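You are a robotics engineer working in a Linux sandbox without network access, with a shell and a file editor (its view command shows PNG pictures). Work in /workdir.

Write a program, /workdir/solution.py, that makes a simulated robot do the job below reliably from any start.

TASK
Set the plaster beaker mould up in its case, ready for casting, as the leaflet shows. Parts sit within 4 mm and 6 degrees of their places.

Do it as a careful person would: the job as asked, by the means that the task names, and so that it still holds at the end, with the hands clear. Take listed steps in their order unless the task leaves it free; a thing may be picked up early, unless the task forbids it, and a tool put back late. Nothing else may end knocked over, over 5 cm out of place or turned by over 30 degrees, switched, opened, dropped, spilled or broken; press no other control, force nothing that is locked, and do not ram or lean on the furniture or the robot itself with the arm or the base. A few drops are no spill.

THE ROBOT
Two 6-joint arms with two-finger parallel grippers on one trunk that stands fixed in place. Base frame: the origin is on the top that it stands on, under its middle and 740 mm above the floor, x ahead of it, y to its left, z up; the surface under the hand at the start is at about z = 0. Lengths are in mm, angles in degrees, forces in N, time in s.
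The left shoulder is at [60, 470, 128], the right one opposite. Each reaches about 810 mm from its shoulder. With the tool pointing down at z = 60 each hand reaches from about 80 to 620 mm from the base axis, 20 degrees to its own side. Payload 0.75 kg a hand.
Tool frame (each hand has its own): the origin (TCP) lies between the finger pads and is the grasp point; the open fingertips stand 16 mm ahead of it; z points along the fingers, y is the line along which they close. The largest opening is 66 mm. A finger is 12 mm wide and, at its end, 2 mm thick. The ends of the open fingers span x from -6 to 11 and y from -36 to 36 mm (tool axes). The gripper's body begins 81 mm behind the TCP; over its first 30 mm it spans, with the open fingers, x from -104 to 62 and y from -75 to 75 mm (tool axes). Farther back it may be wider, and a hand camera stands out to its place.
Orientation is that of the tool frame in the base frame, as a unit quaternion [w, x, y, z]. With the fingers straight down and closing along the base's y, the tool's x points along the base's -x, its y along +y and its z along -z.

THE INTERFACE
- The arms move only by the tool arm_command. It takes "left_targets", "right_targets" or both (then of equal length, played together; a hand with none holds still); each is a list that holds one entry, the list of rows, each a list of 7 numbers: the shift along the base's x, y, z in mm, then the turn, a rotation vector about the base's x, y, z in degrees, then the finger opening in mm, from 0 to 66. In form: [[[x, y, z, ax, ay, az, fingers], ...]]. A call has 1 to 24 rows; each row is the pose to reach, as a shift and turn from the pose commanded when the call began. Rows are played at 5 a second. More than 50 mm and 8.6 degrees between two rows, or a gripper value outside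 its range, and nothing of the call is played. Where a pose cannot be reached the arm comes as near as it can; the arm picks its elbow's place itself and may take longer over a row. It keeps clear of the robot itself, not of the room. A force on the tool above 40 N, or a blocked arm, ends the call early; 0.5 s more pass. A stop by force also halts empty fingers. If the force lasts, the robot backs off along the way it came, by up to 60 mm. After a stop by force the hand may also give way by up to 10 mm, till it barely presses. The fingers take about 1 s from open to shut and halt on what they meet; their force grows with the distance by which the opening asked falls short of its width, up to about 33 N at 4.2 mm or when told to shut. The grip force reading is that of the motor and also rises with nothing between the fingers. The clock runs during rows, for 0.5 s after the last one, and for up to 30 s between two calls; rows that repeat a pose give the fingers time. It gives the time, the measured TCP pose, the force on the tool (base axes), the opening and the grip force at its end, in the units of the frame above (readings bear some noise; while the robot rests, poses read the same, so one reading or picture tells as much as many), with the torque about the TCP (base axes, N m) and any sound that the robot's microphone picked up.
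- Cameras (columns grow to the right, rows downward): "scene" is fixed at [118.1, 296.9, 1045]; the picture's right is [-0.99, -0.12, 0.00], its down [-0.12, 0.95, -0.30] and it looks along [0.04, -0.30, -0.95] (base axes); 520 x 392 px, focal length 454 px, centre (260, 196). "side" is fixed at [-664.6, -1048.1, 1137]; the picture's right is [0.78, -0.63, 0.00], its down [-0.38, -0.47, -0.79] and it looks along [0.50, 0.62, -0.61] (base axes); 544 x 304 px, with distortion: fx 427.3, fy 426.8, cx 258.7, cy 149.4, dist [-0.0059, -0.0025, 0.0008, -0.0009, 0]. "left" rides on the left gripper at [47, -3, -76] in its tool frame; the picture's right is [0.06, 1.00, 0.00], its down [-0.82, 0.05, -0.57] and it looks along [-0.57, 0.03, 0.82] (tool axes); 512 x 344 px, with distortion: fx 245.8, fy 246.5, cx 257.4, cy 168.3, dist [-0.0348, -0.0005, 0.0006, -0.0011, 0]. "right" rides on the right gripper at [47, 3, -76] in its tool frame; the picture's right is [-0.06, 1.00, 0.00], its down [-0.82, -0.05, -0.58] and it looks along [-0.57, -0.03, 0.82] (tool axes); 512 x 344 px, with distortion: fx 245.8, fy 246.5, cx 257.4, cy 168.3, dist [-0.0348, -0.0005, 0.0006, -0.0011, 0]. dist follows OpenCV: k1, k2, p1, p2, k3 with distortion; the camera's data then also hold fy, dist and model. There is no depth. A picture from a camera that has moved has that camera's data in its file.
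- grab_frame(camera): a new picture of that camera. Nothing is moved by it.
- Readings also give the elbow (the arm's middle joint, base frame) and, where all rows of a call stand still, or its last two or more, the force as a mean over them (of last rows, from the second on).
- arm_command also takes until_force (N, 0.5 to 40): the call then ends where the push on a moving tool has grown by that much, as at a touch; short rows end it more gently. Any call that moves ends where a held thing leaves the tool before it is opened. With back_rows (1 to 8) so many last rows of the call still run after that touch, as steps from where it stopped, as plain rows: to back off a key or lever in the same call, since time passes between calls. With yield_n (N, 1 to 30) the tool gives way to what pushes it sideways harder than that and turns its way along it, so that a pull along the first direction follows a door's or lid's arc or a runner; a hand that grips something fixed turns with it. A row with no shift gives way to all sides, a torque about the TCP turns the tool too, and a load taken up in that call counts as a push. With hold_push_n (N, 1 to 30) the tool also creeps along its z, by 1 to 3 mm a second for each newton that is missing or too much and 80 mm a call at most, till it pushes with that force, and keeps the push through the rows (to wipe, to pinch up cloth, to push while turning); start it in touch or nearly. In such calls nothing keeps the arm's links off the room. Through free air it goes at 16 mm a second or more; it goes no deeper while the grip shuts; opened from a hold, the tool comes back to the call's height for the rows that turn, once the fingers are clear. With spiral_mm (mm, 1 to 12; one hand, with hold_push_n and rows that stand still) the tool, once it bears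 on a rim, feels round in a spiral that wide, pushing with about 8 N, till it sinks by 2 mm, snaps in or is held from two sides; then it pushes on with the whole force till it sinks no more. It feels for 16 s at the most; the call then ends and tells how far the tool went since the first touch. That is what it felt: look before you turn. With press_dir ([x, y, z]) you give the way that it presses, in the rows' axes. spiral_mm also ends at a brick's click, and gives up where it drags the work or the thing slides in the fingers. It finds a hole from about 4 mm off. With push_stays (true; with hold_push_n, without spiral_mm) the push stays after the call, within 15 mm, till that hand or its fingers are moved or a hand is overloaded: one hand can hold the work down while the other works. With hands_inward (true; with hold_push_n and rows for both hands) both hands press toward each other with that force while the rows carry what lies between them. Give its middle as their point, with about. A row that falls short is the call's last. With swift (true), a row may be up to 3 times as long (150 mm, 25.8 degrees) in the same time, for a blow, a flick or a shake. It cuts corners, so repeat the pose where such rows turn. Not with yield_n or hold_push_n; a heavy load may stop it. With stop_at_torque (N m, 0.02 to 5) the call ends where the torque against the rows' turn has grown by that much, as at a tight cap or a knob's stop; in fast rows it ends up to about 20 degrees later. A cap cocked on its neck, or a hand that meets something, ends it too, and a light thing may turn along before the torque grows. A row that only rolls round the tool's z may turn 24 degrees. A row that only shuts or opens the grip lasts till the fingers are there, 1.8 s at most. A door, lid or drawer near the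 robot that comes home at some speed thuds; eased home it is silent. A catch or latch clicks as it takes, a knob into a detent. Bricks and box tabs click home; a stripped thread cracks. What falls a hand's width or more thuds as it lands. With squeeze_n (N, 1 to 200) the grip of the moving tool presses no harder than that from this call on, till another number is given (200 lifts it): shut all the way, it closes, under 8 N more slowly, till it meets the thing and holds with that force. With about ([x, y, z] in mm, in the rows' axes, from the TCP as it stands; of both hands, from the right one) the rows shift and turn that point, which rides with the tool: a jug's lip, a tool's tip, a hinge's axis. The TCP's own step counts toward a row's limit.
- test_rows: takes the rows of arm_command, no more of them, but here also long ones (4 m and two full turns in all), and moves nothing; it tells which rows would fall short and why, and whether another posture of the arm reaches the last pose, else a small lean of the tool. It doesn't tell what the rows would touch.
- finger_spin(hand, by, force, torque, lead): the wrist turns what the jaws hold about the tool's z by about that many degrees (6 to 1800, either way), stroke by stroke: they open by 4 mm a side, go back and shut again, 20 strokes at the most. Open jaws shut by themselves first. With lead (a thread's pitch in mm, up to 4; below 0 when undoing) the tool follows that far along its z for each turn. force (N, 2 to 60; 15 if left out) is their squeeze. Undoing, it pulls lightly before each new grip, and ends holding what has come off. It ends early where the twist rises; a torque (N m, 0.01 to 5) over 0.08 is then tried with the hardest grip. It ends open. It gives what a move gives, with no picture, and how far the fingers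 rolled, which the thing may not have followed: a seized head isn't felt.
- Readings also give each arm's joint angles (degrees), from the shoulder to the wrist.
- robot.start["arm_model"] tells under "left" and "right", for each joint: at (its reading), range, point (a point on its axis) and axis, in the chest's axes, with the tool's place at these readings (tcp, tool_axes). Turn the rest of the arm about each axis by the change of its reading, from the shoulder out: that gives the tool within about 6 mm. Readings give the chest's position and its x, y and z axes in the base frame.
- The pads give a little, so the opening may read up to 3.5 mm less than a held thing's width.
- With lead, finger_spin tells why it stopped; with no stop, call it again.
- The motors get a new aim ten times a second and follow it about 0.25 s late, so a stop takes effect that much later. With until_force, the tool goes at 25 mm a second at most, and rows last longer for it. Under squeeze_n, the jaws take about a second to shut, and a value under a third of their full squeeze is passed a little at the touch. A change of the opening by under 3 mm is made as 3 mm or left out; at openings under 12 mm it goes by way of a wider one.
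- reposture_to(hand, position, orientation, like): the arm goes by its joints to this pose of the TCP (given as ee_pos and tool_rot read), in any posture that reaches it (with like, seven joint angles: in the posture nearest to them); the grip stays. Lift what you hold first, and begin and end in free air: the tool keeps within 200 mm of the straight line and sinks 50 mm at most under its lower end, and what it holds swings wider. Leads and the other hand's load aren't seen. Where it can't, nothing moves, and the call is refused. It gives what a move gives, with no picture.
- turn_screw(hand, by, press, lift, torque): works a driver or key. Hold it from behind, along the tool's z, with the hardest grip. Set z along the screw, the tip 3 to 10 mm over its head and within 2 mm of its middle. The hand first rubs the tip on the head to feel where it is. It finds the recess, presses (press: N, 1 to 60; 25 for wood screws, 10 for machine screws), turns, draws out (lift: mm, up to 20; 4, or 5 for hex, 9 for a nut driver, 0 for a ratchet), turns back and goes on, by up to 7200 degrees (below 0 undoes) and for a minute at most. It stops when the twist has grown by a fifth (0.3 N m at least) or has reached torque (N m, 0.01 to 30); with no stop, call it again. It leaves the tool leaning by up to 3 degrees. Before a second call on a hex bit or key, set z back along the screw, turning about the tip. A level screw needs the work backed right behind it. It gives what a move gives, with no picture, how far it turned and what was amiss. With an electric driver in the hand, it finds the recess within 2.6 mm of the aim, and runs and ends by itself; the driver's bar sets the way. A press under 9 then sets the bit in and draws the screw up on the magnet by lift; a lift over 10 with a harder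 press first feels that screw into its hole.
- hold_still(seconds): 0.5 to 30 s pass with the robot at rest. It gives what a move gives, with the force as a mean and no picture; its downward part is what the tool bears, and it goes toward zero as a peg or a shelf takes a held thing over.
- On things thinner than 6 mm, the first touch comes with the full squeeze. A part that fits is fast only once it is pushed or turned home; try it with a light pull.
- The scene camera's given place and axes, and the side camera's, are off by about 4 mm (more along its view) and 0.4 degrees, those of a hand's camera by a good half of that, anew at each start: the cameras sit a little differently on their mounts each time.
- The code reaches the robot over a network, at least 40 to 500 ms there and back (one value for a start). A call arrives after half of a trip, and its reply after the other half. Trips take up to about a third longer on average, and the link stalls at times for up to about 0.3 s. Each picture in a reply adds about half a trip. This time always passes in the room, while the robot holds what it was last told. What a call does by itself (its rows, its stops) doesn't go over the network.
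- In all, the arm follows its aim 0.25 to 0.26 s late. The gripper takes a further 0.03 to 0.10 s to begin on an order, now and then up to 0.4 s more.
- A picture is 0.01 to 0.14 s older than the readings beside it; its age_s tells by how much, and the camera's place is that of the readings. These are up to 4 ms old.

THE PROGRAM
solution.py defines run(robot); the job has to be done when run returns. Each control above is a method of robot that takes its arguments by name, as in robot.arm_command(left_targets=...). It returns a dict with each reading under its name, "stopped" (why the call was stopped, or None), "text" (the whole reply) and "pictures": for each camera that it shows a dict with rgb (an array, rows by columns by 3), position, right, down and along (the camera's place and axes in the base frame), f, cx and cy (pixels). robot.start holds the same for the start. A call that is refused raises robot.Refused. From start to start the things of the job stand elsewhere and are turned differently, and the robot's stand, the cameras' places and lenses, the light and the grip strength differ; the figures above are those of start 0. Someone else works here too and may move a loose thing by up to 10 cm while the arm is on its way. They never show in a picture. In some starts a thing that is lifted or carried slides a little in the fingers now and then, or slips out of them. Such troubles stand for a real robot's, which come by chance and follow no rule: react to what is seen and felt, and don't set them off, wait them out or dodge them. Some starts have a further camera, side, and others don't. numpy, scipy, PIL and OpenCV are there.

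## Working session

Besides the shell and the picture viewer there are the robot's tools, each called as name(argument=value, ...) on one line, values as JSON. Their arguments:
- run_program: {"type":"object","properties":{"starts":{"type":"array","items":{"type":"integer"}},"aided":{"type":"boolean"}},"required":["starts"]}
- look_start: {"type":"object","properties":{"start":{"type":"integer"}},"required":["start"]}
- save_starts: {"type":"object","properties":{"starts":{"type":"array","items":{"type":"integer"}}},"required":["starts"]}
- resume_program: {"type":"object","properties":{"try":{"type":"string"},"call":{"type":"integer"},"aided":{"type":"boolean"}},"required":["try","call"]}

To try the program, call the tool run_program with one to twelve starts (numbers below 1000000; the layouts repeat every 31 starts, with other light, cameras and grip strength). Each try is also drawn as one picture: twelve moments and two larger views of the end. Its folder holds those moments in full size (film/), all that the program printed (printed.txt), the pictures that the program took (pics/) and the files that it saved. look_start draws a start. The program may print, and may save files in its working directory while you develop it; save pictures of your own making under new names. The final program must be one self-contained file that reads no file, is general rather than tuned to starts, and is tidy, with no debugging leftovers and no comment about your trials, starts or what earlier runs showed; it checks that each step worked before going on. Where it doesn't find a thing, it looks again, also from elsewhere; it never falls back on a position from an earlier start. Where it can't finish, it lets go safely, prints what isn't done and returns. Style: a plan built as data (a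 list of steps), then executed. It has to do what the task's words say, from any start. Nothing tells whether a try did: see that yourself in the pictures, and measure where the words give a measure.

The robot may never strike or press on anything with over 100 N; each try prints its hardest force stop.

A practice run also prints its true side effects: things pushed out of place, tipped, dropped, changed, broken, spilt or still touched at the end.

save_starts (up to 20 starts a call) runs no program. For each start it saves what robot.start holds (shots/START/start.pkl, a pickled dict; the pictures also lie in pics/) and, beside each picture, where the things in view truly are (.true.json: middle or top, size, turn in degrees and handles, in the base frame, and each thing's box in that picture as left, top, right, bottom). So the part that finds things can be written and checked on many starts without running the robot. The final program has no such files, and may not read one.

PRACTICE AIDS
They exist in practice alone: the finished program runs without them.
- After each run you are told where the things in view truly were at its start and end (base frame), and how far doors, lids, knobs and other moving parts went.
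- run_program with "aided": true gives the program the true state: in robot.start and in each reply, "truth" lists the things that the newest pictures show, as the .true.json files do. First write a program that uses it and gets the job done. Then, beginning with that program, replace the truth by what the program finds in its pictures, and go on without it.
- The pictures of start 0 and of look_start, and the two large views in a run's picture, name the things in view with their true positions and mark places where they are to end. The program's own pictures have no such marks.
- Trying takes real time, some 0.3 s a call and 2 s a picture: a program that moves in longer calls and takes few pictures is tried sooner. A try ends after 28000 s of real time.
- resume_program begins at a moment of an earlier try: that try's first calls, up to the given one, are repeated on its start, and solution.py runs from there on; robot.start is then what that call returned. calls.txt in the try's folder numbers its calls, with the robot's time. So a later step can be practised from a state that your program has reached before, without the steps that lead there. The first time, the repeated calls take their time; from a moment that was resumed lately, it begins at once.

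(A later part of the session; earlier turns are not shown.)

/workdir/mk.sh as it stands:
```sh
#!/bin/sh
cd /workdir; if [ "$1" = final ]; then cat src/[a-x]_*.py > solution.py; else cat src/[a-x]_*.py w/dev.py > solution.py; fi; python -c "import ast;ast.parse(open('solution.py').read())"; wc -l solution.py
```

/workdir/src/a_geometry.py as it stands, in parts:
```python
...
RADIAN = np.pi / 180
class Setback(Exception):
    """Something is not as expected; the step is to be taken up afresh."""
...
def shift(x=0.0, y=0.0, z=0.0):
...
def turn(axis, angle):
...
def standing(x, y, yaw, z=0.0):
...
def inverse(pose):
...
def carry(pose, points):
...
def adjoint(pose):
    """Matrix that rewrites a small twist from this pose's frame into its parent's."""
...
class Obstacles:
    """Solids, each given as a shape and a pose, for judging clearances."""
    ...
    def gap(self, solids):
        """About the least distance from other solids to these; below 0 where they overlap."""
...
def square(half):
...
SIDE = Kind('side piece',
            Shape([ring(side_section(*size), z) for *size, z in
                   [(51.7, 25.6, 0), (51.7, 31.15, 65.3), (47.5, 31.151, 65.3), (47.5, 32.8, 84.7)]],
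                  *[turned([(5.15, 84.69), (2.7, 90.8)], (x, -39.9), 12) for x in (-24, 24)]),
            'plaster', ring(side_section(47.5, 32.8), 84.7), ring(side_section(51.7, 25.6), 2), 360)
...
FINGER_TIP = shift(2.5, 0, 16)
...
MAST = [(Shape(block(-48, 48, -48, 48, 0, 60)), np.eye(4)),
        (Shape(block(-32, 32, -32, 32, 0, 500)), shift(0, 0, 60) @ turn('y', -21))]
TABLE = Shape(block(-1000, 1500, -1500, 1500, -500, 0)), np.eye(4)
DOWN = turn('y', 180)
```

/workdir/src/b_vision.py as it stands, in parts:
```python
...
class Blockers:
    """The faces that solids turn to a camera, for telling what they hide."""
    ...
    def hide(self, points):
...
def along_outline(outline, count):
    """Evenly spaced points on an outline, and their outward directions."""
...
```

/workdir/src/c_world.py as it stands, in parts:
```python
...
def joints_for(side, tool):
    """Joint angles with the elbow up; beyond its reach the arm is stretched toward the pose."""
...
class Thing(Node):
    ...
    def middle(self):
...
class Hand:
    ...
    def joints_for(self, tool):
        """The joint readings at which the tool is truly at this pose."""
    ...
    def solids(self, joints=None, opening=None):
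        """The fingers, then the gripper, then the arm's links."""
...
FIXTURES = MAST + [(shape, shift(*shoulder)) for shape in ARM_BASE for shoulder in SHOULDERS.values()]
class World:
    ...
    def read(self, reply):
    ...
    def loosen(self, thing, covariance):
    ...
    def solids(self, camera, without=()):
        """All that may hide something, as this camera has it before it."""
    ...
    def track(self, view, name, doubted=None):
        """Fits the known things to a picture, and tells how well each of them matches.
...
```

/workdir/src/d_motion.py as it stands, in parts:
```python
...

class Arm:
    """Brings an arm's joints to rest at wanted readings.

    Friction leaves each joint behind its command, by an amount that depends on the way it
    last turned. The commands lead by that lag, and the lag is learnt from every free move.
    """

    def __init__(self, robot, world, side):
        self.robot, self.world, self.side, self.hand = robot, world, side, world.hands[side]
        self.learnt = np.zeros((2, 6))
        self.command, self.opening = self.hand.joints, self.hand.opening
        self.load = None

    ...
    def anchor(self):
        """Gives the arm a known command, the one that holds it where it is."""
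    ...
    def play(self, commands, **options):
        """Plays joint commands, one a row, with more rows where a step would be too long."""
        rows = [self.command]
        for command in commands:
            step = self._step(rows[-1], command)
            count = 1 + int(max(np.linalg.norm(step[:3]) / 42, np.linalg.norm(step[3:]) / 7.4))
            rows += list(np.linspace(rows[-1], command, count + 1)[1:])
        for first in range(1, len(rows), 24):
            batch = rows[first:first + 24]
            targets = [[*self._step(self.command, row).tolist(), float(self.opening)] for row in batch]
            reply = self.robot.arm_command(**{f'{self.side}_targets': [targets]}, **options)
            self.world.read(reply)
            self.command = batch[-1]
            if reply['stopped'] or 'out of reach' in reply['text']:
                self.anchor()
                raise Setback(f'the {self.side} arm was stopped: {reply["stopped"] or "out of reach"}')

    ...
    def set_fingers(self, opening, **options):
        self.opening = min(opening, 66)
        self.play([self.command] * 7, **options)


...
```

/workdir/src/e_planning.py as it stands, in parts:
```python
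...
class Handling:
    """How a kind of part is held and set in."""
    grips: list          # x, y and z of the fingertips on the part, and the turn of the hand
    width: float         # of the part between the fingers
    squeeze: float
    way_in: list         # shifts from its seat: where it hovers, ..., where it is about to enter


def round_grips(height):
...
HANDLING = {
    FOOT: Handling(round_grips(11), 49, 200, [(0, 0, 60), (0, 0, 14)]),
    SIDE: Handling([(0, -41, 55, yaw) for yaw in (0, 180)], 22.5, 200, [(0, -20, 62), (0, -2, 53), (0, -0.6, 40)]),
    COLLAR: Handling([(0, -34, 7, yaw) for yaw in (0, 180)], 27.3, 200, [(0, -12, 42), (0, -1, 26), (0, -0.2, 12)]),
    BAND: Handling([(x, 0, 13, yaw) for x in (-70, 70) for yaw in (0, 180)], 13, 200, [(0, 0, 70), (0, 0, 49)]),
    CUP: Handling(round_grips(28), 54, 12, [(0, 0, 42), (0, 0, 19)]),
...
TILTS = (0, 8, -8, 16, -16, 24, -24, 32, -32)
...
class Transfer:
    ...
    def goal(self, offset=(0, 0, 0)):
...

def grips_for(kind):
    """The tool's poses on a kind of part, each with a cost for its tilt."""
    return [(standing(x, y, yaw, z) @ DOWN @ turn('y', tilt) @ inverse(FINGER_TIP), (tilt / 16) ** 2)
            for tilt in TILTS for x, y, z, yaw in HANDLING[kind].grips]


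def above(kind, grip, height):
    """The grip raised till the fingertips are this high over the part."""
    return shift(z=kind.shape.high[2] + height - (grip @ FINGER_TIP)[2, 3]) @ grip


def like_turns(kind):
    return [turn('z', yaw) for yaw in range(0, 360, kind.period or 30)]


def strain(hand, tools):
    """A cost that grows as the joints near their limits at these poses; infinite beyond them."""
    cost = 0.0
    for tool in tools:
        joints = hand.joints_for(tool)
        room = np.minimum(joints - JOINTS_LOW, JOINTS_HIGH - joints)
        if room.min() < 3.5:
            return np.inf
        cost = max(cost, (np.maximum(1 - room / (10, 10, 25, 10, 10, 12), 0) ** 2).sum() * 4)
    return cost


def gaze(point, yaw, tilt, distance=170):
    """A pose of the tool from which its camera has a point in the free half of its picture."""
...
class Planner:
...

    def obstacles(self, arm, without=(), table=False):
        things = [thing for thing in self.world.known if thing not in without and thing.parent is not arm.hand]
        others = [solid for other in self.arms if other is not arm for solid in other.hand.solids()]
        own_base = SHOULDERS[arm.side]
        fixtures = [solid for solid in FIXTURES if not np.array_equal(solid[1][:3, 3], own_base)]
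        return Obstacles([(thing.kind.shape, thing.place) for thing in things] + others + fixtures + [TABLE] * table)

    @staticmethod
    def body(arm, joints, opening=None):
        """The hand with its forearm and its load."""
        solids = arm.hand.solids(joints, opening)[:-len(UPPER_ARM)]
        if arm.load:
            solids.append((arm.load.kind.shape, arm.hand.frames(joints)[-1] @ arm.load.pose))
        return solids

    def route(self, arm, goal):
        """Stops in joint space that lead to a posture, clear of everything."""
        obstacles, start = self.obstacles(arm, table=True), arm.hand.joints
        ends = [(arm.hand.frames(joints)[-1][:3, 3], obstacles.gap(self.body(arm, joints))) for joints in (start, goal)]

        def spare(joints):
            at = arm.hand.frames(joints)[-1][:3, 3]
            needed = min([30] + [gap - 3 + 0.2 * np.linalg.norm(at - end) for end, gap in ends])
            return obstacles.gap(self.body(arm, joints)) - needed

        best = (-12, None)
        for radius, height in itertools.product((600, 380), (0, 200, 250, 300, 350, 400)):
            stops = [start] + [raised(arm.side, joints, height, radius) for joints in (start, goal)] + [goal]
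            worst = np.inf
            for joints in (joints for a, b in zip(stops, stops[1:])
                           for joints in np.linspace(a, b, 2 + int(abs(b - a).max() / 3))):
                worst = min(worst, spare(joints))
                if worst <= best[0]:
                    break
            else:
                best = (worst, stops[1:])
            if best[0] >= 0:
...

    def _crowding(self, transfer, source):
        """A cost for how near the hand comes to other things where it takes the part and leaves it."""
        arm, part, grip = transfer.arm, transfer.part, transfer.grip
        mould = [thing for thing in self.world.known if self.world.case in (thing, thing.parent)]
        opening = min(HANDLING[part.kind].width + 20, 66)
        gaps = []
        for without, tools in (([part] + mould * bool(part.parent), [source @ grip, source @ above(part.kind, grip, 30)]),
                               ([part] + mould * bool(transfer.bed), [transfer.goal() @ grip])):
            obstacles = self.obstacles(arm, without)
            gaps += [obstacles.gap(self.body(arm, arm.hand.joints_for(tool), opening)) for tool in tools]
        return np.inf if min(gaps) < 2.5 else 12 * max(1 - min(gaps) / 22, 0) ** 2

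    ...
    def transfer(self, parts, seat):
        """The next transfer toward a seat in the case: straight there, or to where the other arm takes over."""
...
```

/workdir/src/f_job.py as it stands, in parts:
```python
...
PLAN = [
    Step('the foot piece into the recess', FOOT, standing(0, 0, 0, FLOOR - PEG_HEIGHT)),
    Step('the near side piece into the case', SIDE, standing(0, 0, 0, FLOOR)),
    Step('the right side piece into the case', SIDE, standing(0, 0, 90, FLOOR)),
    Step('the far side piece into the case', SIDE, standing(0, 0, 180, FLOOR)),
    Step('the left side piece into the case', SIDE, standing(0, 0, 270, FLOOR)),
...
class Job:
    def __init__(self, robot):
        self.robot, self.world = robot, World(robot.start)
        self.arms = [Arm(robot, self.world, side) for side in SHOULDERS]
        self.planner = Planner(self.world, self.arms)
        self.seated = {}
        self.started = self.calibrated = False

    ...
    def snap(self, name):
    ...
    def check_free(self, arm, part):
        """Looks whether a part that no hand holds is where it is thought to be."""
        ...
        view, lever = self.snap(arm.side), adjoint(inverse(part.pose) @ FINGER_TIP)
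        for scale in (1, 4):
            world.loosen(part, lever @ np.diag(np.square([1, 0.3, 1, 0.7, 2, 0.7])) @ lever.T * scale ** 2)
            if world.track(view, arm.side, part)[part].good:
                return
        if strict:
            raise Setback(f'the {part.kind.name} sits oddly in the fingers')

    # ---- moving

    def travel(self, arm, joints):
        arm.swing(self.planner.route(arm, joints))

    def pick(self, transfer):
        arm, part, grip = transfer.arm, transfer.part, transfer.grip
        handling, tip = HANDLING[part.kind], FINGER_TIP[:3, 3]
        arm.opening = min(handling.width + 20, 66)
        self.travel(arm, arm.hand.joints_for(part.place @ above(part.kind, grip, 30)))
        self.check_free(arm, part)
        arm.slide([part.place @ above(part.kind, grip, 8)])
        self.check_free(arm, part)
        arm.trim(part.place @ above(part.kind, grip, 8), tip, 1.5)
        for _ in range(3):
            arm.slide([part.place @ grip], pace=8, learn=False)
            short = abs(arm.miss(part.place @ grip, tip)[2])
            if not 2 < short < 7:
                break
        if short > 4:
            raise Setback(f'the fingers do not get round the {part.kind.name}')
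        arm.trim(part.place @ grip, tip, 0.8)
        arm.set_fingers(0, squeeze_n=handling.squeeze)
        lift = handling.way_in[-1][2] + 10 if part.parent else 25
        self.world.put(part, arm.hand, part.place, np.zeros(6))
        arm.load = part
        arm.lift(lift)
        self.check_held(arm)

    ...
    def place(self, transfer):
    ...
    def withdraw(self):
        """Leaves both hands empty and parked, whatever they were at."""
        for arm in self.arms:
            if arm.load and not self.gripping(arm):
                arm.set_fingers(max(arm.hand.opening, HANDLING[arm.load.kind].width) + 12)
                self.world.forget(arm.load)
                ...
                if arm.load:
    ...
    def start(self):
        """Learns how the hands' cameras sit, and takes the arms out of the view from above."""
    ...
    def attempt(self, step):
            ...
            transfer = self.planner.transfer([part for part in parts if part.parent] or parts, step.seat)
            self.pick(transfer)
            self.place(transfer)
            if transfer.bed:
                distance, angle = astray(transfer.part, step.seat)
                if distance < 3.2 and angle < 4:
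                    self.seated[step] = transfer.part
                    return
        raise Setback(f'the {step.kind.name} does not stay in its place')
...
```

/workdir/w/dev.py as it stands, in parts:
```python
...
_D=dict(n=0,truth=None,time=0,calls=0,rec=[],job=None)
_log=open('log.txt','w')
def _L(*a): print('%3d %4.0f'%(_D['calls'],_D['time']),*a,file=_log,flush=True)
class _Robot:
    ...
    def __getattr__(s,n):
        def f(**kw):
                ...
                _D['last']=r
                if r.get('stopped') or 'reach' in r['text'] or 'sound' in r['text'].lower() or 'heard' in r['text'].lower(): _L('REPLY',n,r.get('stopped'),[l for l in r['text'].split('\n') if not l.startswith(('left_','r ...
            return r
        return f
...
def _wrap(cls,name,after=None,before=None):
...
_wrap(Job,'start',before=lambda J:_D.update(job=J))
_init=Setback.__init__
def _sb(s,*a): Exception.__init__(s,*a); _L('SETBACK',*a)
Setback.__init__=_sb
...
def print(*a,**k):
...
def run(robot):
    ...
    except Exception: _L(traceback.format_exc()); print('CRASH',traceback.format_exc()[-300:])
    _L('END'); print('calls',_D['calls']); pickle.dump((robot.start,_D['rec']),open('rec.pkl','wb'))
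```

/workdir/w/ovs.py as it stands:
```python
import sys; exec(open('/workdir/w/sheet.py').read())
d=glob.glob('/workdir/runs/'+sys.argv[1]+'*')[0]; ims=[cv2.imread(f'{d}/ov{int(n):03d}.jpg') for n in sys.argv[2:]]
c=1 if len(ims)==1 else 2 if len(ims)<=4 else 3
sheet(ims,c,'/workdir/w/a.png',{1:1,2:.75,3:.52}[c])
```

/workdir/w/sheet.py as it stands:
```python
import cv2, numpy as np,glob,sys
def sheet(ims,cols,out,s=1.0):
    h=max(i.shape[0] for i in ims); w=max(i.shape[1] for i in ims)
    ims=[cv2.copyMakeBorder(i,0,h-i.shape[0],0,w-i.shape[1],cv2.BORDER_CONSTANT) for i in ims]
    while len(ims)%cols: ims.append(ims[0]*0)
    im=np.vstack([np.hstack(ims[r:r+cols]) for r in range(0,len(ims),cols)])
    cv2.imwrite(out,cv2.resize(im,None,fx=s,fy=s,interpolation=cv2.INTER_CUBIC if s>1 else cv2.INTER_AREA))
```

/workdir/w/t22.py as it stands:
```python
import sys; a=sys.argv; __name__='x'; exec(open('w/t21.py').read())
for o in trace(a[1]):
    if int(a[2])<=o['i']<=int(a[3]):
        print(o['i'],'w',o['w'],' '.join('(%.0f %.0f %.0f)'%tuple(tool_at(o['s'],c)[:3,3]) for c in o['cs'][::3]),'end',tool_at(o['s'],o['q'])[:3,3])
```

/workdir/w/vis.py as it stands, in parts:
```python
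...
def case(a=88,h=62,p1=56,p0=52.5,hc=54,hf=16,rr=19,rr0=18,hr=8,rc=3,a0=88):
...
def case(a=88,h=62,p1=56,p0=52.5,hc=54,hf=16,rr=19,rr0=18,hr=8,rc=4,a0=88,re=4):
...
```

```bash
cd /workdir && python w/t22.py 012_start4 75 77; python w/t22.py 012_start12 195 198;  python w/t22.py 012_start12 406 408; python w/t22.py 012_start12 421 423; awk '$1>=189 && $1<=200' runs/012_start12/log.txt | cut -c1-170;  awk '$1>=404 && $1<=409 || $1>=419 && $1<=423' runs/012_start12/log.txt | cut -c1-150; echo; awk '$1>=97 && $1<=126' runs/012_start12/log.txt | cut -c1-170
```

```text
75 w 22.6 (184 273 79) (184 272 97) (184 273 106) end [ 181.30  277.00   96.10]
77 w 0.0 (183 273 104) (185 271 138) (182 275 186) (183 272 184) (184 266 186) (187 254 191) (190 237 197) (194 216 204) end [ 183.70  273.70  163.20]
195 w 42.2 (361 200 110) (361 201 94) (361 203 71) (361 203 64) end [ 360.10  203.70   63.00]
196 w 42.2 (364 199 73) (365 199 74) end [ 360.90  203.10   63.50]
197 w 24.1 (364 199 74) (364 199 74) (364 199 74) end [ 360.90  203.10   63.50]
198 w 15.5 (365 198 80) (364 198 98) (363 198 106) end [ 360.40  202.30   88.60]
406 w 47.4 (151 -162 55) (151 -162 40) (151 -162 28) (152 -159 34) end [ 150.80 -162.10   28.20]
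407 w 27.4 (152 -159 34) (152 -159 34) (152 -159 34) end [ 150.70 -162.10   28.20]
408 w 0.0 (153 -156 39) (154 -156 58) (154 -157 66) end [ 150.70 -162.90   53.30]
421 w 47.0 (153 -159 34) (154 -160 34) end [ 152.50 -162.20   27.80]
422 w 27.4 (153 -159 34) (153 -159 34) (153 -159 34) end [ 152.20 -162.10   27.80]
423 w 0.0 (154 -156 39) (155 -156 57) (155 -157 66) end [ 152.40 -162.10   52.60]
189  499   pic54 scene 0.1s ca1:166/89/95
189  499  transfer 0.0s left side piece 5 at [ 367.5  176.0   45.4] tilt 32 to case
192  510   pic55 left 0.1s si5:217/92/96 | chg [ 0.4 -0.3  0.0 -0.0  0.0 -0.3] err [ 1.2 -0.1 -0.3  0.6]
193  513   slide miss [ 0.1  1.1 -0.5  0.1 -0.1  0.2] F [ 0.5 -1.5  0.7] w 42.2
194  513   pic56 left 0.3s si5:213/90/96 | chg [ 0.1  0.0  0.0 -0.0 -0.0 -0.1] err [ 1.3 -0.1 -0.3  0.6]
194  513   trim  miss [-0.2  0.9 -0.5  0.2  0.0  0.1]
195  517   slide miss [ 1.2 -0.1  1.0  0.0 -0.1  0.1] F [-3.9  3.3 -3.2] w 42.2
196  519   trim  miss [ 0.5  0.5  0.5  0.3  0.0  0.0]
197  521   fingers 0 -> 24.1 33.1
198  524   slide miss [-0.2  0.0 -0.6  0.0  0.2  0.0] F [-0.4  2.0 -2.2] w 15.5
198  524 SETBACK the side piece is not in the fingers
198  524 STEP the far side piece into the case
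199  526   fingers 34.5 -> 34.4 0.1
200  530   slide miss [-0.4  1.2  0.2  0.2 -0.2  0.1] F [ 3.8 -6.2  1.6] w 34.4
404 1062   slide miss [ 0.2 -0.2 -0.4 -0.3  0.1 -0.1] F [-0.9 -0.8 -1.8] w 47.4
405 1062   pic114 right 0.2s ca1:25/100/55 co10:162/95/94 | chg [-0.1 -0.0  0.0 -0.0 -0.0  0.0] err [-0.0 -0.4 -0.2  0.2]
405 1062   trim  miss [ 0.3 -0.3 -0.0 -0.3  0.1 -0.0]
406 1065   slide miss [ 0.1 -0.6 -0.5 -0.2  0.1  0.0] F [ 0.3  1.5 -1.2] w 47.4
406 1065   trim  miss [ 0.1 -0.6 -0.5 -0.2  0.1  0.0]
407 1068   fingers 0 -> 27.4 33.5
408 1070 REPLY arm_command stopped in row 8 (right hand): the held thing left the tool; the commanded pose is now the measured one ["right joints allo
409 1071 SETBACK the right arm was stopped: stopped in row 8 (right hand): the held thing left the tool; the commanded pose is now the measured one
409 1071 STEP the far collar half onto the keys
419 1105   pic118 right 0.2s ca1:27/100/56 co10:158/95/93 | chg [-0.3  0.0 -0.0 -0.0 -0.0  0.0] err [-1.0 -0.1 -0.2  0.6]
419 1105   trim  miss [ 0.1 -0.9 -0.0 -0.0  0.1  0.1]
420 1108   slide miss [ 0.7 -0.4 -0.3 -0.1 -0.1 -0.4] F [-0.1 -0.3 -1.1] w 47.0
421 1110   trim  miss [-0.1 -0.2 -0.1  0.1  0.1 -0.4]
422 1113   fingers 0 -> 27.4 32.8
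423 1115 REPLY arm_command stopped in row 7 (right hand): the held thing left the tool; the commanded pose is now the measured one ["right joints allo

 97  276   fingers 0 -> 23.7 32.7
 98  279   slide miss [-1.0  0.9  3.9  0.4 -0.0 -0.0] F [ 0.5 -0.1 -2.3] w 23.7
 99  279   pic30 right 0.3s ca1:28/20/34! si8:236/35/55? | chg [ 0.2 -0.1 -0.5  0.1 -1.2  0.8] err [ 1.1  0.1 -1.5 -4.5] tilt 4
 99  279   pic31 right 0.3s ca1:27/21/36! si8:289/56/67 | chg [-1.8  2.5  1.4  6.5  1.8  4.2] err [-0.5  2.7 -0.5 -0.1] tilt 4
105  304   pic32 right 0.4s ca1:125/84/100 si8:289/62/86 | chg [ 0.1 -0.9 -0.4 -0.8 -0.0 -0.2] err [ 0.9  2.3 -0.2 -0.1] tilt 2
106  308   slide miss [-0.2 -0.1  0.7 -0.3 -0.5  0.2] F [ 1.6  4.3 -0.6] w 23.7
107  308   pic33 right 0.4s ca1:126/85/100 si8:290/66/82 | chg [-0.1  0.0  0.1  0.2  0.4  0.1] err [ 0.3  1.6 -0.3 -0.0] tilt 2
107  308   trim  miss [ 0.4 -0.2  0.7 -0.5 -0.7  0.0]
108  312   slide miss [ 0.6 -2.2 -2.3 -0.5  0.0 -0.1] F [-1.0 -1.3 -2.1] w 23.7
109  315   slide miss [-0.5 -2.3 -7.1 -1.3  0.2  0.5] F [ 1.0 -0.7  3.4] w 23.7
110  315   pic34 right 0.4s ca1:128/78/100 si6:54/25/58! si8:286/61/81 | chg [ 0.1  0.2  0.2  1.1 -0.1 -0.1] err [-0.1  2.1  0.3  0.3] tilt 1
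110  315   STALL side piece [-1.3 -4.7 -4.9 -2.4  0.6  0.7]
111  319   slide miss [ 0.7 -0.0  2.3  0.2 -0.4 -0.0] F [ 2.1  4.0 -1.3] w 23.7
112  322   slide miss [ 0.7 -0.5  0.5 -0.2 -0.3 -0.1] F [ 1.5  4.0 -1.5] w 23.7
113  322   pic35 right 0.3s ca1:125/85/100 si8:289/72/84 | chg [-0.4  0.4 -0.3  0.9  0.4  0.0] err [ 0.2  3.0  0.4  0.1] tilt 3
116  328   trim  miss [ 0.2 -0.1 -0.5 -0.6  0.2  0.1]
117  331   slide miss [-0.1 -2.6 -4.7 -0.9  0.6  0.0] F [ 2.3  4.6  1.7] w 23.7
117  331   STALL side piece [ -0.4  -3.0 -31.8  -1.6   0.8   0.1]
118  333   slide miss [-1.5 -0.9 -0.8 -0.2 -0.0  0.3] F [ 4.3  8.1  0.8] w 23.7
119  336   slide miss [-0.0  1.4 -0.2  0.1 -0.1  0.3] F [-1.2 -3.9 -4.2] w 23.7
120  336   pic36 right 0.3s ca1:131/88/100 si8:289/71/84 | chg [ 0.0  0.4  0.1  0.5  0.1 -0.1] err [ 0.2  2.5  0.2  0.6] tilt 4
121  339   trim  miss [ 0.3  0.2 -0.2 -0.5 -0.1  0.3]
122  341   slide miss [-0.9 -1.4 -6.1 -0.3  0.5 -0.4] F [ 2.7  8.7  7.6] w 23.7
122  341   STALL side piece [ -1.0  -1.0 -33.1  -0.8   0.4  -0.1]
123  344   slide miss [-0.3  1.6 -0.0  0.1 -0.1  0.3] F [-0.2 -0.7 -2.5] w 23.7
124  346   slide miss [-0.7  0.7  0.9  0.1 -0.1  0.1] F [ 0.5  0.1 -3.3] w 23.7
125  346   pic37 right 0.4s ca1:131/84/100 si8:288/65/84 | chg [-0.5  0.4 -0.2  0.4  1.1  0.2] err [ 0.4  3.4 -0.3  0.0] tilt 5
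125  346   trim  miss [ 0.3 -0.1  1.7 -0.4 -1.1 -0.0]
126  349   slide miss [ 0.1 -1.8 -5.7 -0.6  0.5 -0.1] F [-1.7  2.2  5.2] w 23.7
126  349   STALL side piece [ -0.9  -1.9 -32.7  -1.1  -0.6  -0.2]
```

```bash
cd /workdir && python w/ovs.py 012_start12 29 31 33 37
```

```text
(no output)
```

View /workdir/w/a.png

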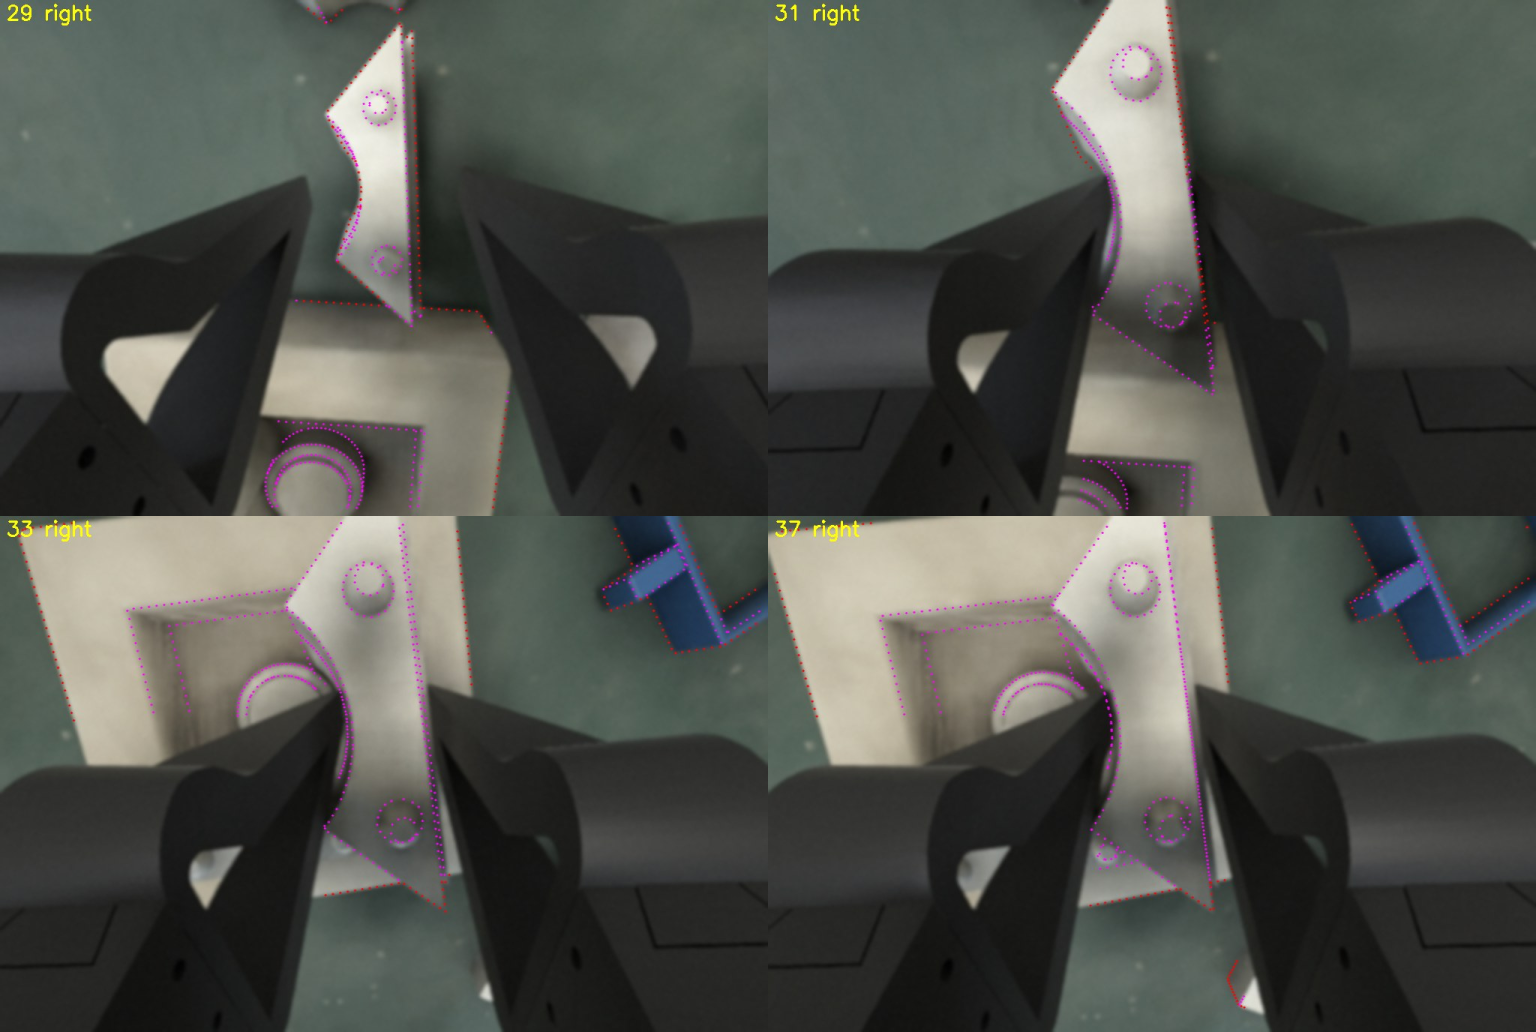

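```bash
cd /workdir && python - <<'E'
s=open('src/d_motion.py').read()
s=s.replace("self.command, self.opening = self.hand.joints, self.hand.opening","self.command, self.opening = self.hand.joints, WIDEST")
s=s.replace("self.opening = min(opening, 66)","self.opening = min(opening, WIDEST)")
s=s.replace("class Arm:","WIDEST = 66\n\n\nclass Arm:")
s=s.replace("""            if reply['stopped'] or 'out of reach' in reply['text']:
                self.anchor()
                raise Setback(f'the {self.side} arm was stopped: {reply["stopped"] or "out of reach"}')""","""            if reply['stopped'] or 'out of reach' in reply['text']:
                self.anchor()
                raise Setback(reply['stopped'] or f'the {self.side} arm fell short')""")
open('src/d_motion.py','w').write(s)

s=open('src/e_planning.py').read()
s=s.replace("min(HANDLING[part.kind].width + 20, 66)","min(HANDLING[part.kind].width + 20, WIDEST)")
old=s[s.index("def grips_for"):s.index("def above")]
new='''def grips_for(kind):
    """The tool's poses on a kind of part, each with a cost for its tilt.

    The tool tilts about a point between its tips and the part's top, so that the fingers stay in the middle.
    """
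    grips = []
    for tilt, (x, y, z, yaw) in itertools.product(TILTS, HANDLING[kind].grips):
        aside = -0.5 * (kind.top[0, 2] - z) * np.tan(tilt * RADIAN) * HANDLING[kind].hollow
        pose = standing(x, y, yaw, z) @ DOWN @ shift(-aside) @ turn('y', tilt) @ inverse(FINGER_TIP)
        grips.append((pose, (tilt / (12 if HANDLING[kind].hollow else 16)) ** 2))
    return grips


'''
s=s.replace(old,new)
s=s.replace("    way_in: list         # shifts from its seat: where it hovers, ..., where it is about to enter\n","    way_in: list         # shifts from its seat: where it hovers, ..., where it is about to enter\n    hollow: bool = False  # one finger lies in a hollow\n")
s=s.replace("22.5, 200, [(0, -20, 62), (0, -2, 53), (0, -0.6, 40)]),","22.5, 200,\n                   [(0, -20, 62), (0, -2, 53), (0, -0.5, 40)], hollow=True),")
s=s.replace("27.3, 200, [(0, -12, 42), (0, -1, 26), (0, -0.2, 12)]),","27.3, 200,\n                     [(0, -12, 42), (0, -1, 26), (0, -0.2, 12)], hollow=True),")
s=s.replace("if room.min() < 3.5:","if room.min() < margin:").replace("def strain(hand, tools):","def strain(hand, tools, margin=4.0):")
s=s.replace('''    def _crowding(self''','''    def watchpoint(self, watcher, transfer):
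        """A posture from which the idle hand best sees the part enter its seat, out of the other's way."""
        arm, part, grip = transfer.arm, transfer.part, transfer.grip
        entry = transfer.goal(transfer.way_in[-1])
        tools = [part.place @ grip, part.place @ above(part.kind, grip, 60), transfer.goal() @ grip,
                 transfer.goal(transfer.way_in[0]) @ grip, transfer.goal() @ above(part.kind, grip, 60), entry @ grip]
        busy = [arm.hand.solids(arm.hand.joints_for(tool), HANDLING[part.kind].width) for tool in tools]
        others = [(thing.kind.shape, thing.place) for thing in self.world.known if thing is not part]
        worker, room = Obstacles(sum(busy, [])), Obstacles(others + FIXTURES[:len(MAST)] + [TABLE])
        probes = carry(entry, along_outline(part.kind.base, 30)[0])
        best = (0.0, None)
        for (tilt, distance), yaw in itertools.product(((-40, 170), (-28, 180), (-35, 230)), range(0, 360, 15)):
            tool = gaze(probes.mean(0) + (0, 0, 12), yaw, tilt, distance)
            cost = strain(watcher.hand, [tool])
            if cost < 2:
                joints = watcher.hand.joints_for(tool)
                body = self.body(watcher, joints)
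                if room.gap(body) > 30 and worker.gap(body) > 50:
                    eye = inverse(tool @ self.world.cameras[watcher.side].pose)
                    blockers = Blockers([(shape, eye @ pose) for shape, pose in others + busy[-1]])
                    merit = 1.3 - blockers.hide(carry(eye, probes)).mean() - 0.1 * cost - (distance - 170) / 250
                    best = max(best, (merit, joints), key=lambda option: option[0])
        return best[1]

    def _crowding(self''')
open('src/e_planning.py','w').write(s)

s=open('src/f_job.py').read()
s=s.replace("min(handling.width + 20, 66)","min(handling.width + 20, WIDEST)")
old=s[s.index("    @staticmethod\n    def gripping"):s.index("    # ---- moving")]
new='''    @staticmethod
    def gripping(arm):
        width = HANDLING[arm.load.kind].width
        return 0.55 * width < arm.hand.opening < width + 7

    def check_held(self, arm, strict=True):
        """Looks how the load sits in the fingers now, with the hand's own camera and with a watching one."""
        world, part = self.world, arm.load
        if not self.gripping(arm):
            raise Setback(f'the {part.kind.name} is not in the fingers')
        view, lever = self.snap(arm.side), adjoint(inverse(part.pose) @ FINGER_TIP)
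        for scale in (1, 3, 8):
            world.loosen(part, lever @ np.diag(np.square([0.8, 0.3, 1.2, 1, 1.5, 0.8])) @ lever.T * scale ** 2)
            if world.track(view, arm.side, part)[part].good:
                break
        else:
            if strict:
                raise Setback(f'the {part.kind.name} sits oddly in the fingers')
        if self.watcher and np.hypot(*(part.middle - world.case.middle)[:2]) < 90:
            world.track(self.snap(self.watcher.side), self.watcher.side, part)

'''
s=s.replace(old,new)
s=s.replace("        self.seated = {}\n","        self.seated, self.watcher = {}, None\n")
s=s.replace('''        """Leaves both hands empty and parked, whatever they were at."""
        for arm in self.arms:
''','''        """Leaves both hands empty and parked, whatever they were at."""
        self.watcher = None
        for arm in sorted(self.arms, key=lambda arm: bool(arm.load)):
''')
s=s.replace('''            self.pick(transfer)
            self.place(transfer)
''','''            if transfer.bed:
                self.watch(transfer)
            self.pick(transfer)
            self.place(transfer)
''')
s=s.replace('''    def pick(self, transfer):''','''    def watch(self, transfer):
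        """Posts the idle hand where its camera sees the seat, if there is such a place."""
        idle = next(arm for arm in self.arms if arm is not transfer.arm)
        joints = self.planner.watchpoint(idle, transfer)
        if joints is not None:
            self.travel(idle, joints)
            self.watcher = idle

    def pick(self, transfer):''')
s=s.replace('''        self.check_free(arm, part)

    def withdraw''','''        self.check_free(arm, part)
        if self.watcher:
            world.track(self.snap(self.watcher.side), self.watcher.side, part)

    def withdraw''')
open('src/f_job.py','w').write(s)

s=open('w/dev.py').read()
s=s.replace("_init=Setback","""_wrap(Job,'watch',lambda J,r,t:_L('  watcher %.1fs'%_D['dt'],J.watcher and J.watcher.hand.place[:3,3]))
def _snap(J):
    W=J.world
    pickle.dump(dict(cov=W.covariance,err={k:h.errors for k,h in W.hands.items()},cams={k:c.pose for k,c in W.cameras.items()},mounts=W.mounts,things=[(t.parent is W.case,t.pose) for t in W.things],learnt=[a.learnt for a in J.arms],seated={PLAN.index(k):W.things.index(v) for k,v in J.seated.items()},start=J.robot.start if 'pictures' in J.robot.start and len(J.robot.start['pictures'])>2 else _D['start0'],cal=J.calibrated),open('snap%03d.pkl'%_D['calls'],'wb'))
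    if _D.get('lost',0)>=_GIVEUP: raise RuntimeError('lost part')
_wrap(Job,'survey',before=_snap)
_init=Setback""")
s=s.replace("def _sb(s,*a): Exception.__init__(s,*a);","def _sb(s,*a): Exception.__init__(s,*a); _D['lost']=_D.get('lost',0)+('not found' in a[0]);")
s=s.replace("_log=open","_GIVEUP=1\n_log=open")
s=s.replace("[l for l in r['text'].split('\\n') if not l.startswith(('left_','right_','chest','time'))]","[l for l in r['text'].split('\\n') if not l.startswith(('left','right','chest','time','stopped'))]")
s=s.replace("    _L('END');","    _L('END'); [r.pop('pictures',None) for _,_,r in _D['rec'] if not _KEEP];").replace("_GIVEUP=1","_GIVEUP=1; _KEEP=True")
open('w/dev.py','w').write(s)
E
./mk.sh; du -sh runs/012_start12; df -h /workdir | tail -1; python - <<'E'
exec(open('/workdir/w/lib.py').read())
for g,c in grips_for(SIDE)[6:8]:
    print(c,carry(g,[(2.5,0,16),(2.5,0,-14)]))
E
```

```text
1658 solution.py
116M	runs/012_start12
/dev/vda        252G  2.2G   79G   3% /
1.7777777777777777 [[ -4.26 -41.00  55.00]
 [  4.01 -41.00  83.84]]
1.7777777777777777 [[  4.26 -41.00  55.00]
 [ -4.01 -41.00  83.84]]
```

run_program(starts=[6,12,13,14,16,17,18,19], aided=true)

```text
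start 6: the program ran to its end; ended at 1141 s after 445 calls; force stops 0; side effects: none; picture: runs/013_start6/film.png
truly, at the start (base frame, mm): foot piece middle [132.0, -36.0, 13.0], turned 116.0 degrees; side piece middle [239.0, 140.0, 46.0], turned -15.0 degrees; side piece middle [374.0, 164.0, 46.0], turned -53.0 degrees; side piece middle [350.0, 51.0, 46.0], turned 135.0 degrees; side piece middle [366.0, 308.0, 46.0], turned -40.0 degrees; collar half middle [90.0, -139.0, 12.0], turned -68.0 degrees; collar half middle [51.0, -253.0, 12.0], turned -148.0 degrees; mould band middle [299.0, -363.0, 16.0], turned 74.0 degrees; filling cup middle [456.0, -318.0, 25.0], turned 122.0 degrees; mould case middle [300.0, -107.0, 31.0], turned -98.0 degrees; leaflet middle [535.0, -49.0, 133.0], turned -104.0 degrees
truly, at the end (base frame, mm): foot piece middle [300.0, -108.0, 33.0], turned 16.0 degrees; side piece middle [305.0, -73.0, 74.0], turned 172.0 degrees; side piece middle [294.0, -142.0, 74.0], turned -8.0 degrees; side piece middle [335.0, -113.0, 74.0], turned 82.0 degrees; side piece middle [265.0, -103.0, 74.0], turned -98.0 degrees; collar half middle [277.0, -104.0, 125.0], turned -98.0 degrees; collar half middle [324.0, -110.0, 125.0], turned 82.0 degrees; mould band middle [300.0, -107.0, 110.0], turned -98.0 degrees; filling cup middle [300.0, -107.0, 148.0], turned 20.0 degrees

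start 12: the program ran to its end; ended at 1844 s after 754 calls; force stops 0; side effects: none; picture: runs/013_start12/film.png
truly, at the start (base frame, mm): foot piece middle [195.0, 183.0, 13.0], turned -30.0 degrees; side piece middle [370.0, 185.0, 46.0], turned -176.0 degrees; side piece middle [375.0, 87.0, 46.0], turned 90.0 degrees; side piece middle [500.0, 8.0, 46.0], turned 85.0 degrees; side piece middle [524.0, 200.0, 46.0], turned -125.0 degrees; collar half middle [151.0, -178.0, 12.0], turned 140.0 degrees; collar half middle [26.0, -208.0, 12.0], turned 154.0 degrees; mould band middle [381.0, -334.0, 16.0], turned -70.0 degrees; filling cup middle [488.0, -162.0, 25.0], turned 155.0 degrees; mould case middle [333.0, -66.0, 31.0], turned -96.0 degrees; leaflet middle [673.0, -59.0, 133.0], turned -96.0 degrees
truly, at the end (base frame, mm): foot piece middle [333.0, -65.0, 33.0], turned 81.0 degrees; side piece middle [369.0, -70.0, 74.0], turned 84.0 degrees; side piece middle [330.0, -100.0, 74.0], turned -6.0 degrees; side piece middle [337.0, -30.0, 74.0], turned 174.0 degrees; side piece middle [298.0, -62.0, 74.0], turned -96.0 degrees; collar half middle [358.0, -68.0, 125.0], turned 84.0 degrees; collar half middle [309.0, -63.0, 125.0], turned -96.0 degrees; mould band middle [334.0, -65.0, 110.0], turned -96.0 degrees; filling cup middle [333.0, -65.0, 148.0], turned 92.0 degrees

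start 13: the program ran to its end; ended at 969 s after 398 calls; force stops 0; side effects: none; picture: runs/013_start13/film.png
truly, at the start (base frame, mm): foot piece middle [479.0, -27.0, 13.0], turned -52.0 degrees; side piece middle [228.0, 157.0, 46.0], turned 75.0 degrees; side piece middle [133.0, -61.0, 46.0], turned -132.0 degrees; side piece middle [465.0, -143.0, 46.0], turned 139.0 degrees; side piece middle [504.0, 80.0, 46.0], turned -85.0 degrees; collar half middle [44.0, -203.0, 12.0], turned -46.0 degrees; collar half middle [224.0, -478.0, 12.0], turned 166.0 degrees; mould band middle [326.0, -353.0, 16.0], turned 169.0 degrees; filling cup middle [465.0, -388.0, 25.0], turned -171.0 degrees; mould case middle [304.0, -136.0, 31.0], turned -93.0 degrees; leaflet middle [632.0, -190.0, 133.0], turned -93.0 degrees
truly, at the end (base frame, mm): foot piece middle [304.0, -136.0, 33.0], turned -143.0 degrees; side piece middle [340.0, -138.0, 74.0], turned 87.0 degrees; side piece middle [302.0, -171.0, 74.0], turned -3.0 degrees; side piece middle [268.0, -134.0, 74.0], turned -92.0 degrees; side piece middle [305.0, -101.0, 74.0], turned 178.0 degrees; collar half middle [280.0, -134.0, 125.0], turned -92.0 degrees; collar half middle [328.0, -136.0, 125.0], turned 88.0 degrees; mould band middle [304.0, -135.0, 110.0], turned -93.0 degrees; filling cup middle [304.0, -135.0, 148.0], turned 99.0 degrees

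start 14: the program ran to its end; ended at 1127 s after 480 calls; force stops 0; side effects: none; picture: runs/013_start14/film.png
truly, at the start (base frame, mm): foot piece middle [325.0, 188.0, 13.0], turned -31.0 degrees; side piece middle [205.0, 151.0, 46.0], turned 104.0 degrees; side piece middle [273.0, 371.0, 46.0], turned 93.0 degrees; side piece middle [443.0, 285.0, 46.0], turned -180.0 degrees; side piece middle [452.0, -12.0, 46.0], turned -126.0 degrees; collar half middle [210.0, -169.0, 12.0], turned -94.0 degrees; collar half middle [20.0, -286.0, 12.0], turned 24.0 degrees; mould band middle [328.0, -236.0, 16.0], turned 68.0 degrees; filling cup middle [468.0, 149.0, 25.0], turned -144.0 degrees; mould case middle [275.0, -16.0, 31.0], turned -92.0 degrees; leaflet middle [616.0, -65.0, 133.0], turned -91.0 degrees
truly, at the end (base frame, mm): foot piece middle [274.0, -17.0, 33.0], turned -123.0 degrees; side piece middle [275.0, 18.0, 74.0], turned 178.0 degrees; side piece middle [310.0, -19.0, 74.0], turned 88.0 degrees; side piece middle [239.0, -16.0, 74.0], turned -92.0 degrees; side piece middle [273.0, -52.0, 74.0], turned -2.0 degrees; collar half middle [250.0, -15.0, 125.0], turned -92.0 degrees; collar half middle [299.0, -17.0, 125.0], turned 88.0 degrees; mould band middle [275.0, -16.0, 110.0], turned 88.0 degrees; filling cup middle [276.0, -17.0, 148.0], turned 153.0 degrees

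start 16: the program ran to its end; ended at 925 s after 414 calls; force stops 0; side effects: none; picture: runs/013_start16/film.png
truly, at the start (base frame, mm): foot piece middle [392.0, 193.0, 13.0], turned 135.0 degrees; side piece middle [141.0, 80.0, 46.0], turned -18.0 degrees; side piece middle [249.0, 336.0, 46.0], turned -104.0 degrees; side piece middle [402.0, -225.0, 46.0], turned -86.0 degrees; side piece middle [291.0, 243.0, 46.0], turned 80.0 degrees; collar half middle [125.0, -212.0, 12.0], turned -19.0 degrees; collar half middle [99.0, -308.0, 12.0], turned 25.0 degrees; mould band middle [265.0, -378.0, 16.0], turned 70.0 degrees; filling cup middle [424.0, 66.0, 25.0], turned 26.0 degrees; mould case middle [257.0, -86.0, 31.0], turned -98.0 degrees; leaflet middle [577.0, -141.0, 133.0], turned -99.0 degrees
truly, at the end (base frame, mm): foot piece middle [257.0, -87.0, 33.0], turned -143.0 degrees; side piece middle [253.0, -122.0, 74.0], turned -8.0 degrees; side piece middle [263.0, -52.0, 74.0], turned 171.0 degrees; side piece middle [222.0, -81.0, 74.0], turned -98.0 degrees; side piece middle [293.0, -92.0, 74.0], turned 82.0 degrees; collar half middle [282.0, -89.0, 125.0], turned 81.0 degrees; collar half middle [234.0, -82.0, 125.0], turned -98.0 degrees; mould band middle [257.0, -86.0, 110.0], turned 82.0 degrees; filling cup middle [258.0, -86.0, 148.0], turned -70.0 degrees

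start 17: the program ran to its end; ended at 1146 s after 455 calls; force stops 0; side effects: none; picture: runs/013_start17/film.png
truly, at the start (base frame, mm): foot piece middle [139.0, 277.0, 13.0], turned -87.0 degrees; side piece middle [399.0, 343.0, 46.0], turned 173.0 degrees; side piece middle [266.0, 185.0, 46.0], turned -17.0 degrees; side piece middle [131.0, 176.0, 46.0], turned -89.0 degrees; side piece middle [373.0, 212.0, 46.0], turned 94.0 degrees; collar half middle [340.0, -166.0, 12.0], turned -83.0 degrees; collar half middle [236.0, -273.0, 12.0], turned -73.0 degrees; mould band middle [505.0, -271.0, 16.0], turned -30.0 degrees; filling cup middle [466.0, 12.0, 25.0], turned -99.0 degrees; mould case middle [291.0, 35.0, 31.0], turned -85.0 degrees; leaflet middle [626.0, 68.0, 133.0], turned -86.0 degrees
truly, at the end (base frame, mm): foot piece middle [291.0, 35.0, 33.0], turned -50.0 degrees; side piece middle [288.0, 70.0, 74.0], turned -175.0 degrees; side piece middle [255.0, 33.0, 74.0], turned -85.0 degrees; side piece middle [327.0, 38.0, 74.0], turned 95.0 degrees; side piece middle [294.0, 0.0, 74.0], turned 5.0 degrees; collar half middle [267.0, 33.0, 125.0], turned -86.0 degrees; collar half middle [315.0, 37.0, 125.0], turned 95.0 degrees; mould band middle [291.0, 36.0, 110.0], turned -85.0 degrees; filling cup middle [291.0, 35.0, 148.0], turned 178.0 degrees

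start 18: the program ran to its end; ended at 1234 s after 545 calls; force stops 0; side effects: none; picture: runs/013_start18/film.png
truly, at the start (base frame, mm): foot piece middle [377.0, 206.0, 13.0], turned -134.0 degrees; side piece middle [308.0, 316.0, 46.0], turned -102.0 degrees; side piece middle [438.0, 332.0, 46.0], turned -16.0 degrees; side piece middle [337.0, 118.0, 46.0], turned -173.0 degrees; side piece middle [100.0, 140.0, 46.0], turned 104.0 degrees; collar half middle [386.0, -246.0, 12.0], turned -65.0 degrees; collar half middle [205.0, -336.0, 12.0], turned -25.0 degrees; mould band middle [538.0, -267.0, 16.0], turned 12.0 degrees; filling cup middle [482.0, 100.0, 25.0], turned 74.0 degrees; mould case middle [342.0, -16.0, 31.0], turned -85.0 degrees; leaflet middle [647.0, 53.0, 133.0], turned -86.0 degrees
truly, at the end (base frame, mm): foot piece middle [342.0, -17.0, 33.0], turned -159.0 degrees; side piece middle [378.0, -13.0, 74.0], turned 95.0 degrees; side piece middle [306.0, -20.0, 74.0], turned -85.0 degrees; side piece middle [339.0, 18.0, 74.0], turned -175.0 degrees; side piece middle [345.0, -51.0, 74.0], turned 5.0 degrees; collar half middle [319.0, -19.0, 125.0], turned -85.0 degrees; collar half middle [366.0, -15.0, 125.0], turned 96.0 degrees; mould band middle [342.0, -16.0, 110.0], turned 95.0 degrees; filling cup middle [343.0, -17.0, 148.0], turned 135.0 degrees

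start 19: the program ran to its end; ended at 891 s after 384 calls; force stops 0; side effects: none; picture: runs/013_start19/film.png
truly, at the start (base frame, mm): foot piece middle [359.0, 264.0, 13.0], turned -132.0 degrees; side piece middle [234.0, 93.0, 46.0], turned 87.0 degrees; side piece middle [222.0, 335.0, 46.0], turned -83.0 degrees; side piece middle [87.0, 111.0, 46.0], turned 44.0 degrees; side piece middle [313.0, 126.0, 46.0], turned 69.0 degrees; collar half middle [327.0, -260.0, 12.0], turned 53.0 degrees; collar half middle [299.0, -385.0, 12.0], turned 132.0 degrees; mould band middle [475.0, -416.0, 16.0], turned -108.0 degrees; filling cup middle [470.0, -139.0, 25.0], turned 127.0 degrees; mould case middle [308.0, -63.0, 31.0], turned -82.0 degrees; leaflet middle [622.0, -42.0, 133.0], turned -81.0 degrees
truly, at the end (base frame, mm): foot piece middle [308.0, -64.0, 33.0], turned 115.0 degrees; side piece middle [312.0, -98.0, 74.0], turned 8.0 degrees; side piece middle [304.0, -28.0, 74.0], turned -172.0 degrees; side piece middle [273.0, -69.0, 74.0], turned -82.0 degrees; side piece middle [344.0, -59.0, 74.0], turned 98.0 degrees; collar half middle [285.0, -66.0, 125.0], turned -82.0 degrees; collar half middle [333.0, -60.0, 125.0], turned 98.0 degrees; mould band middle [308.0, -64.0, 110.0], turned -82.0 degrees; filling cup middle [308.0, -64.0, 148.0], turned 46.0 degrees
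```

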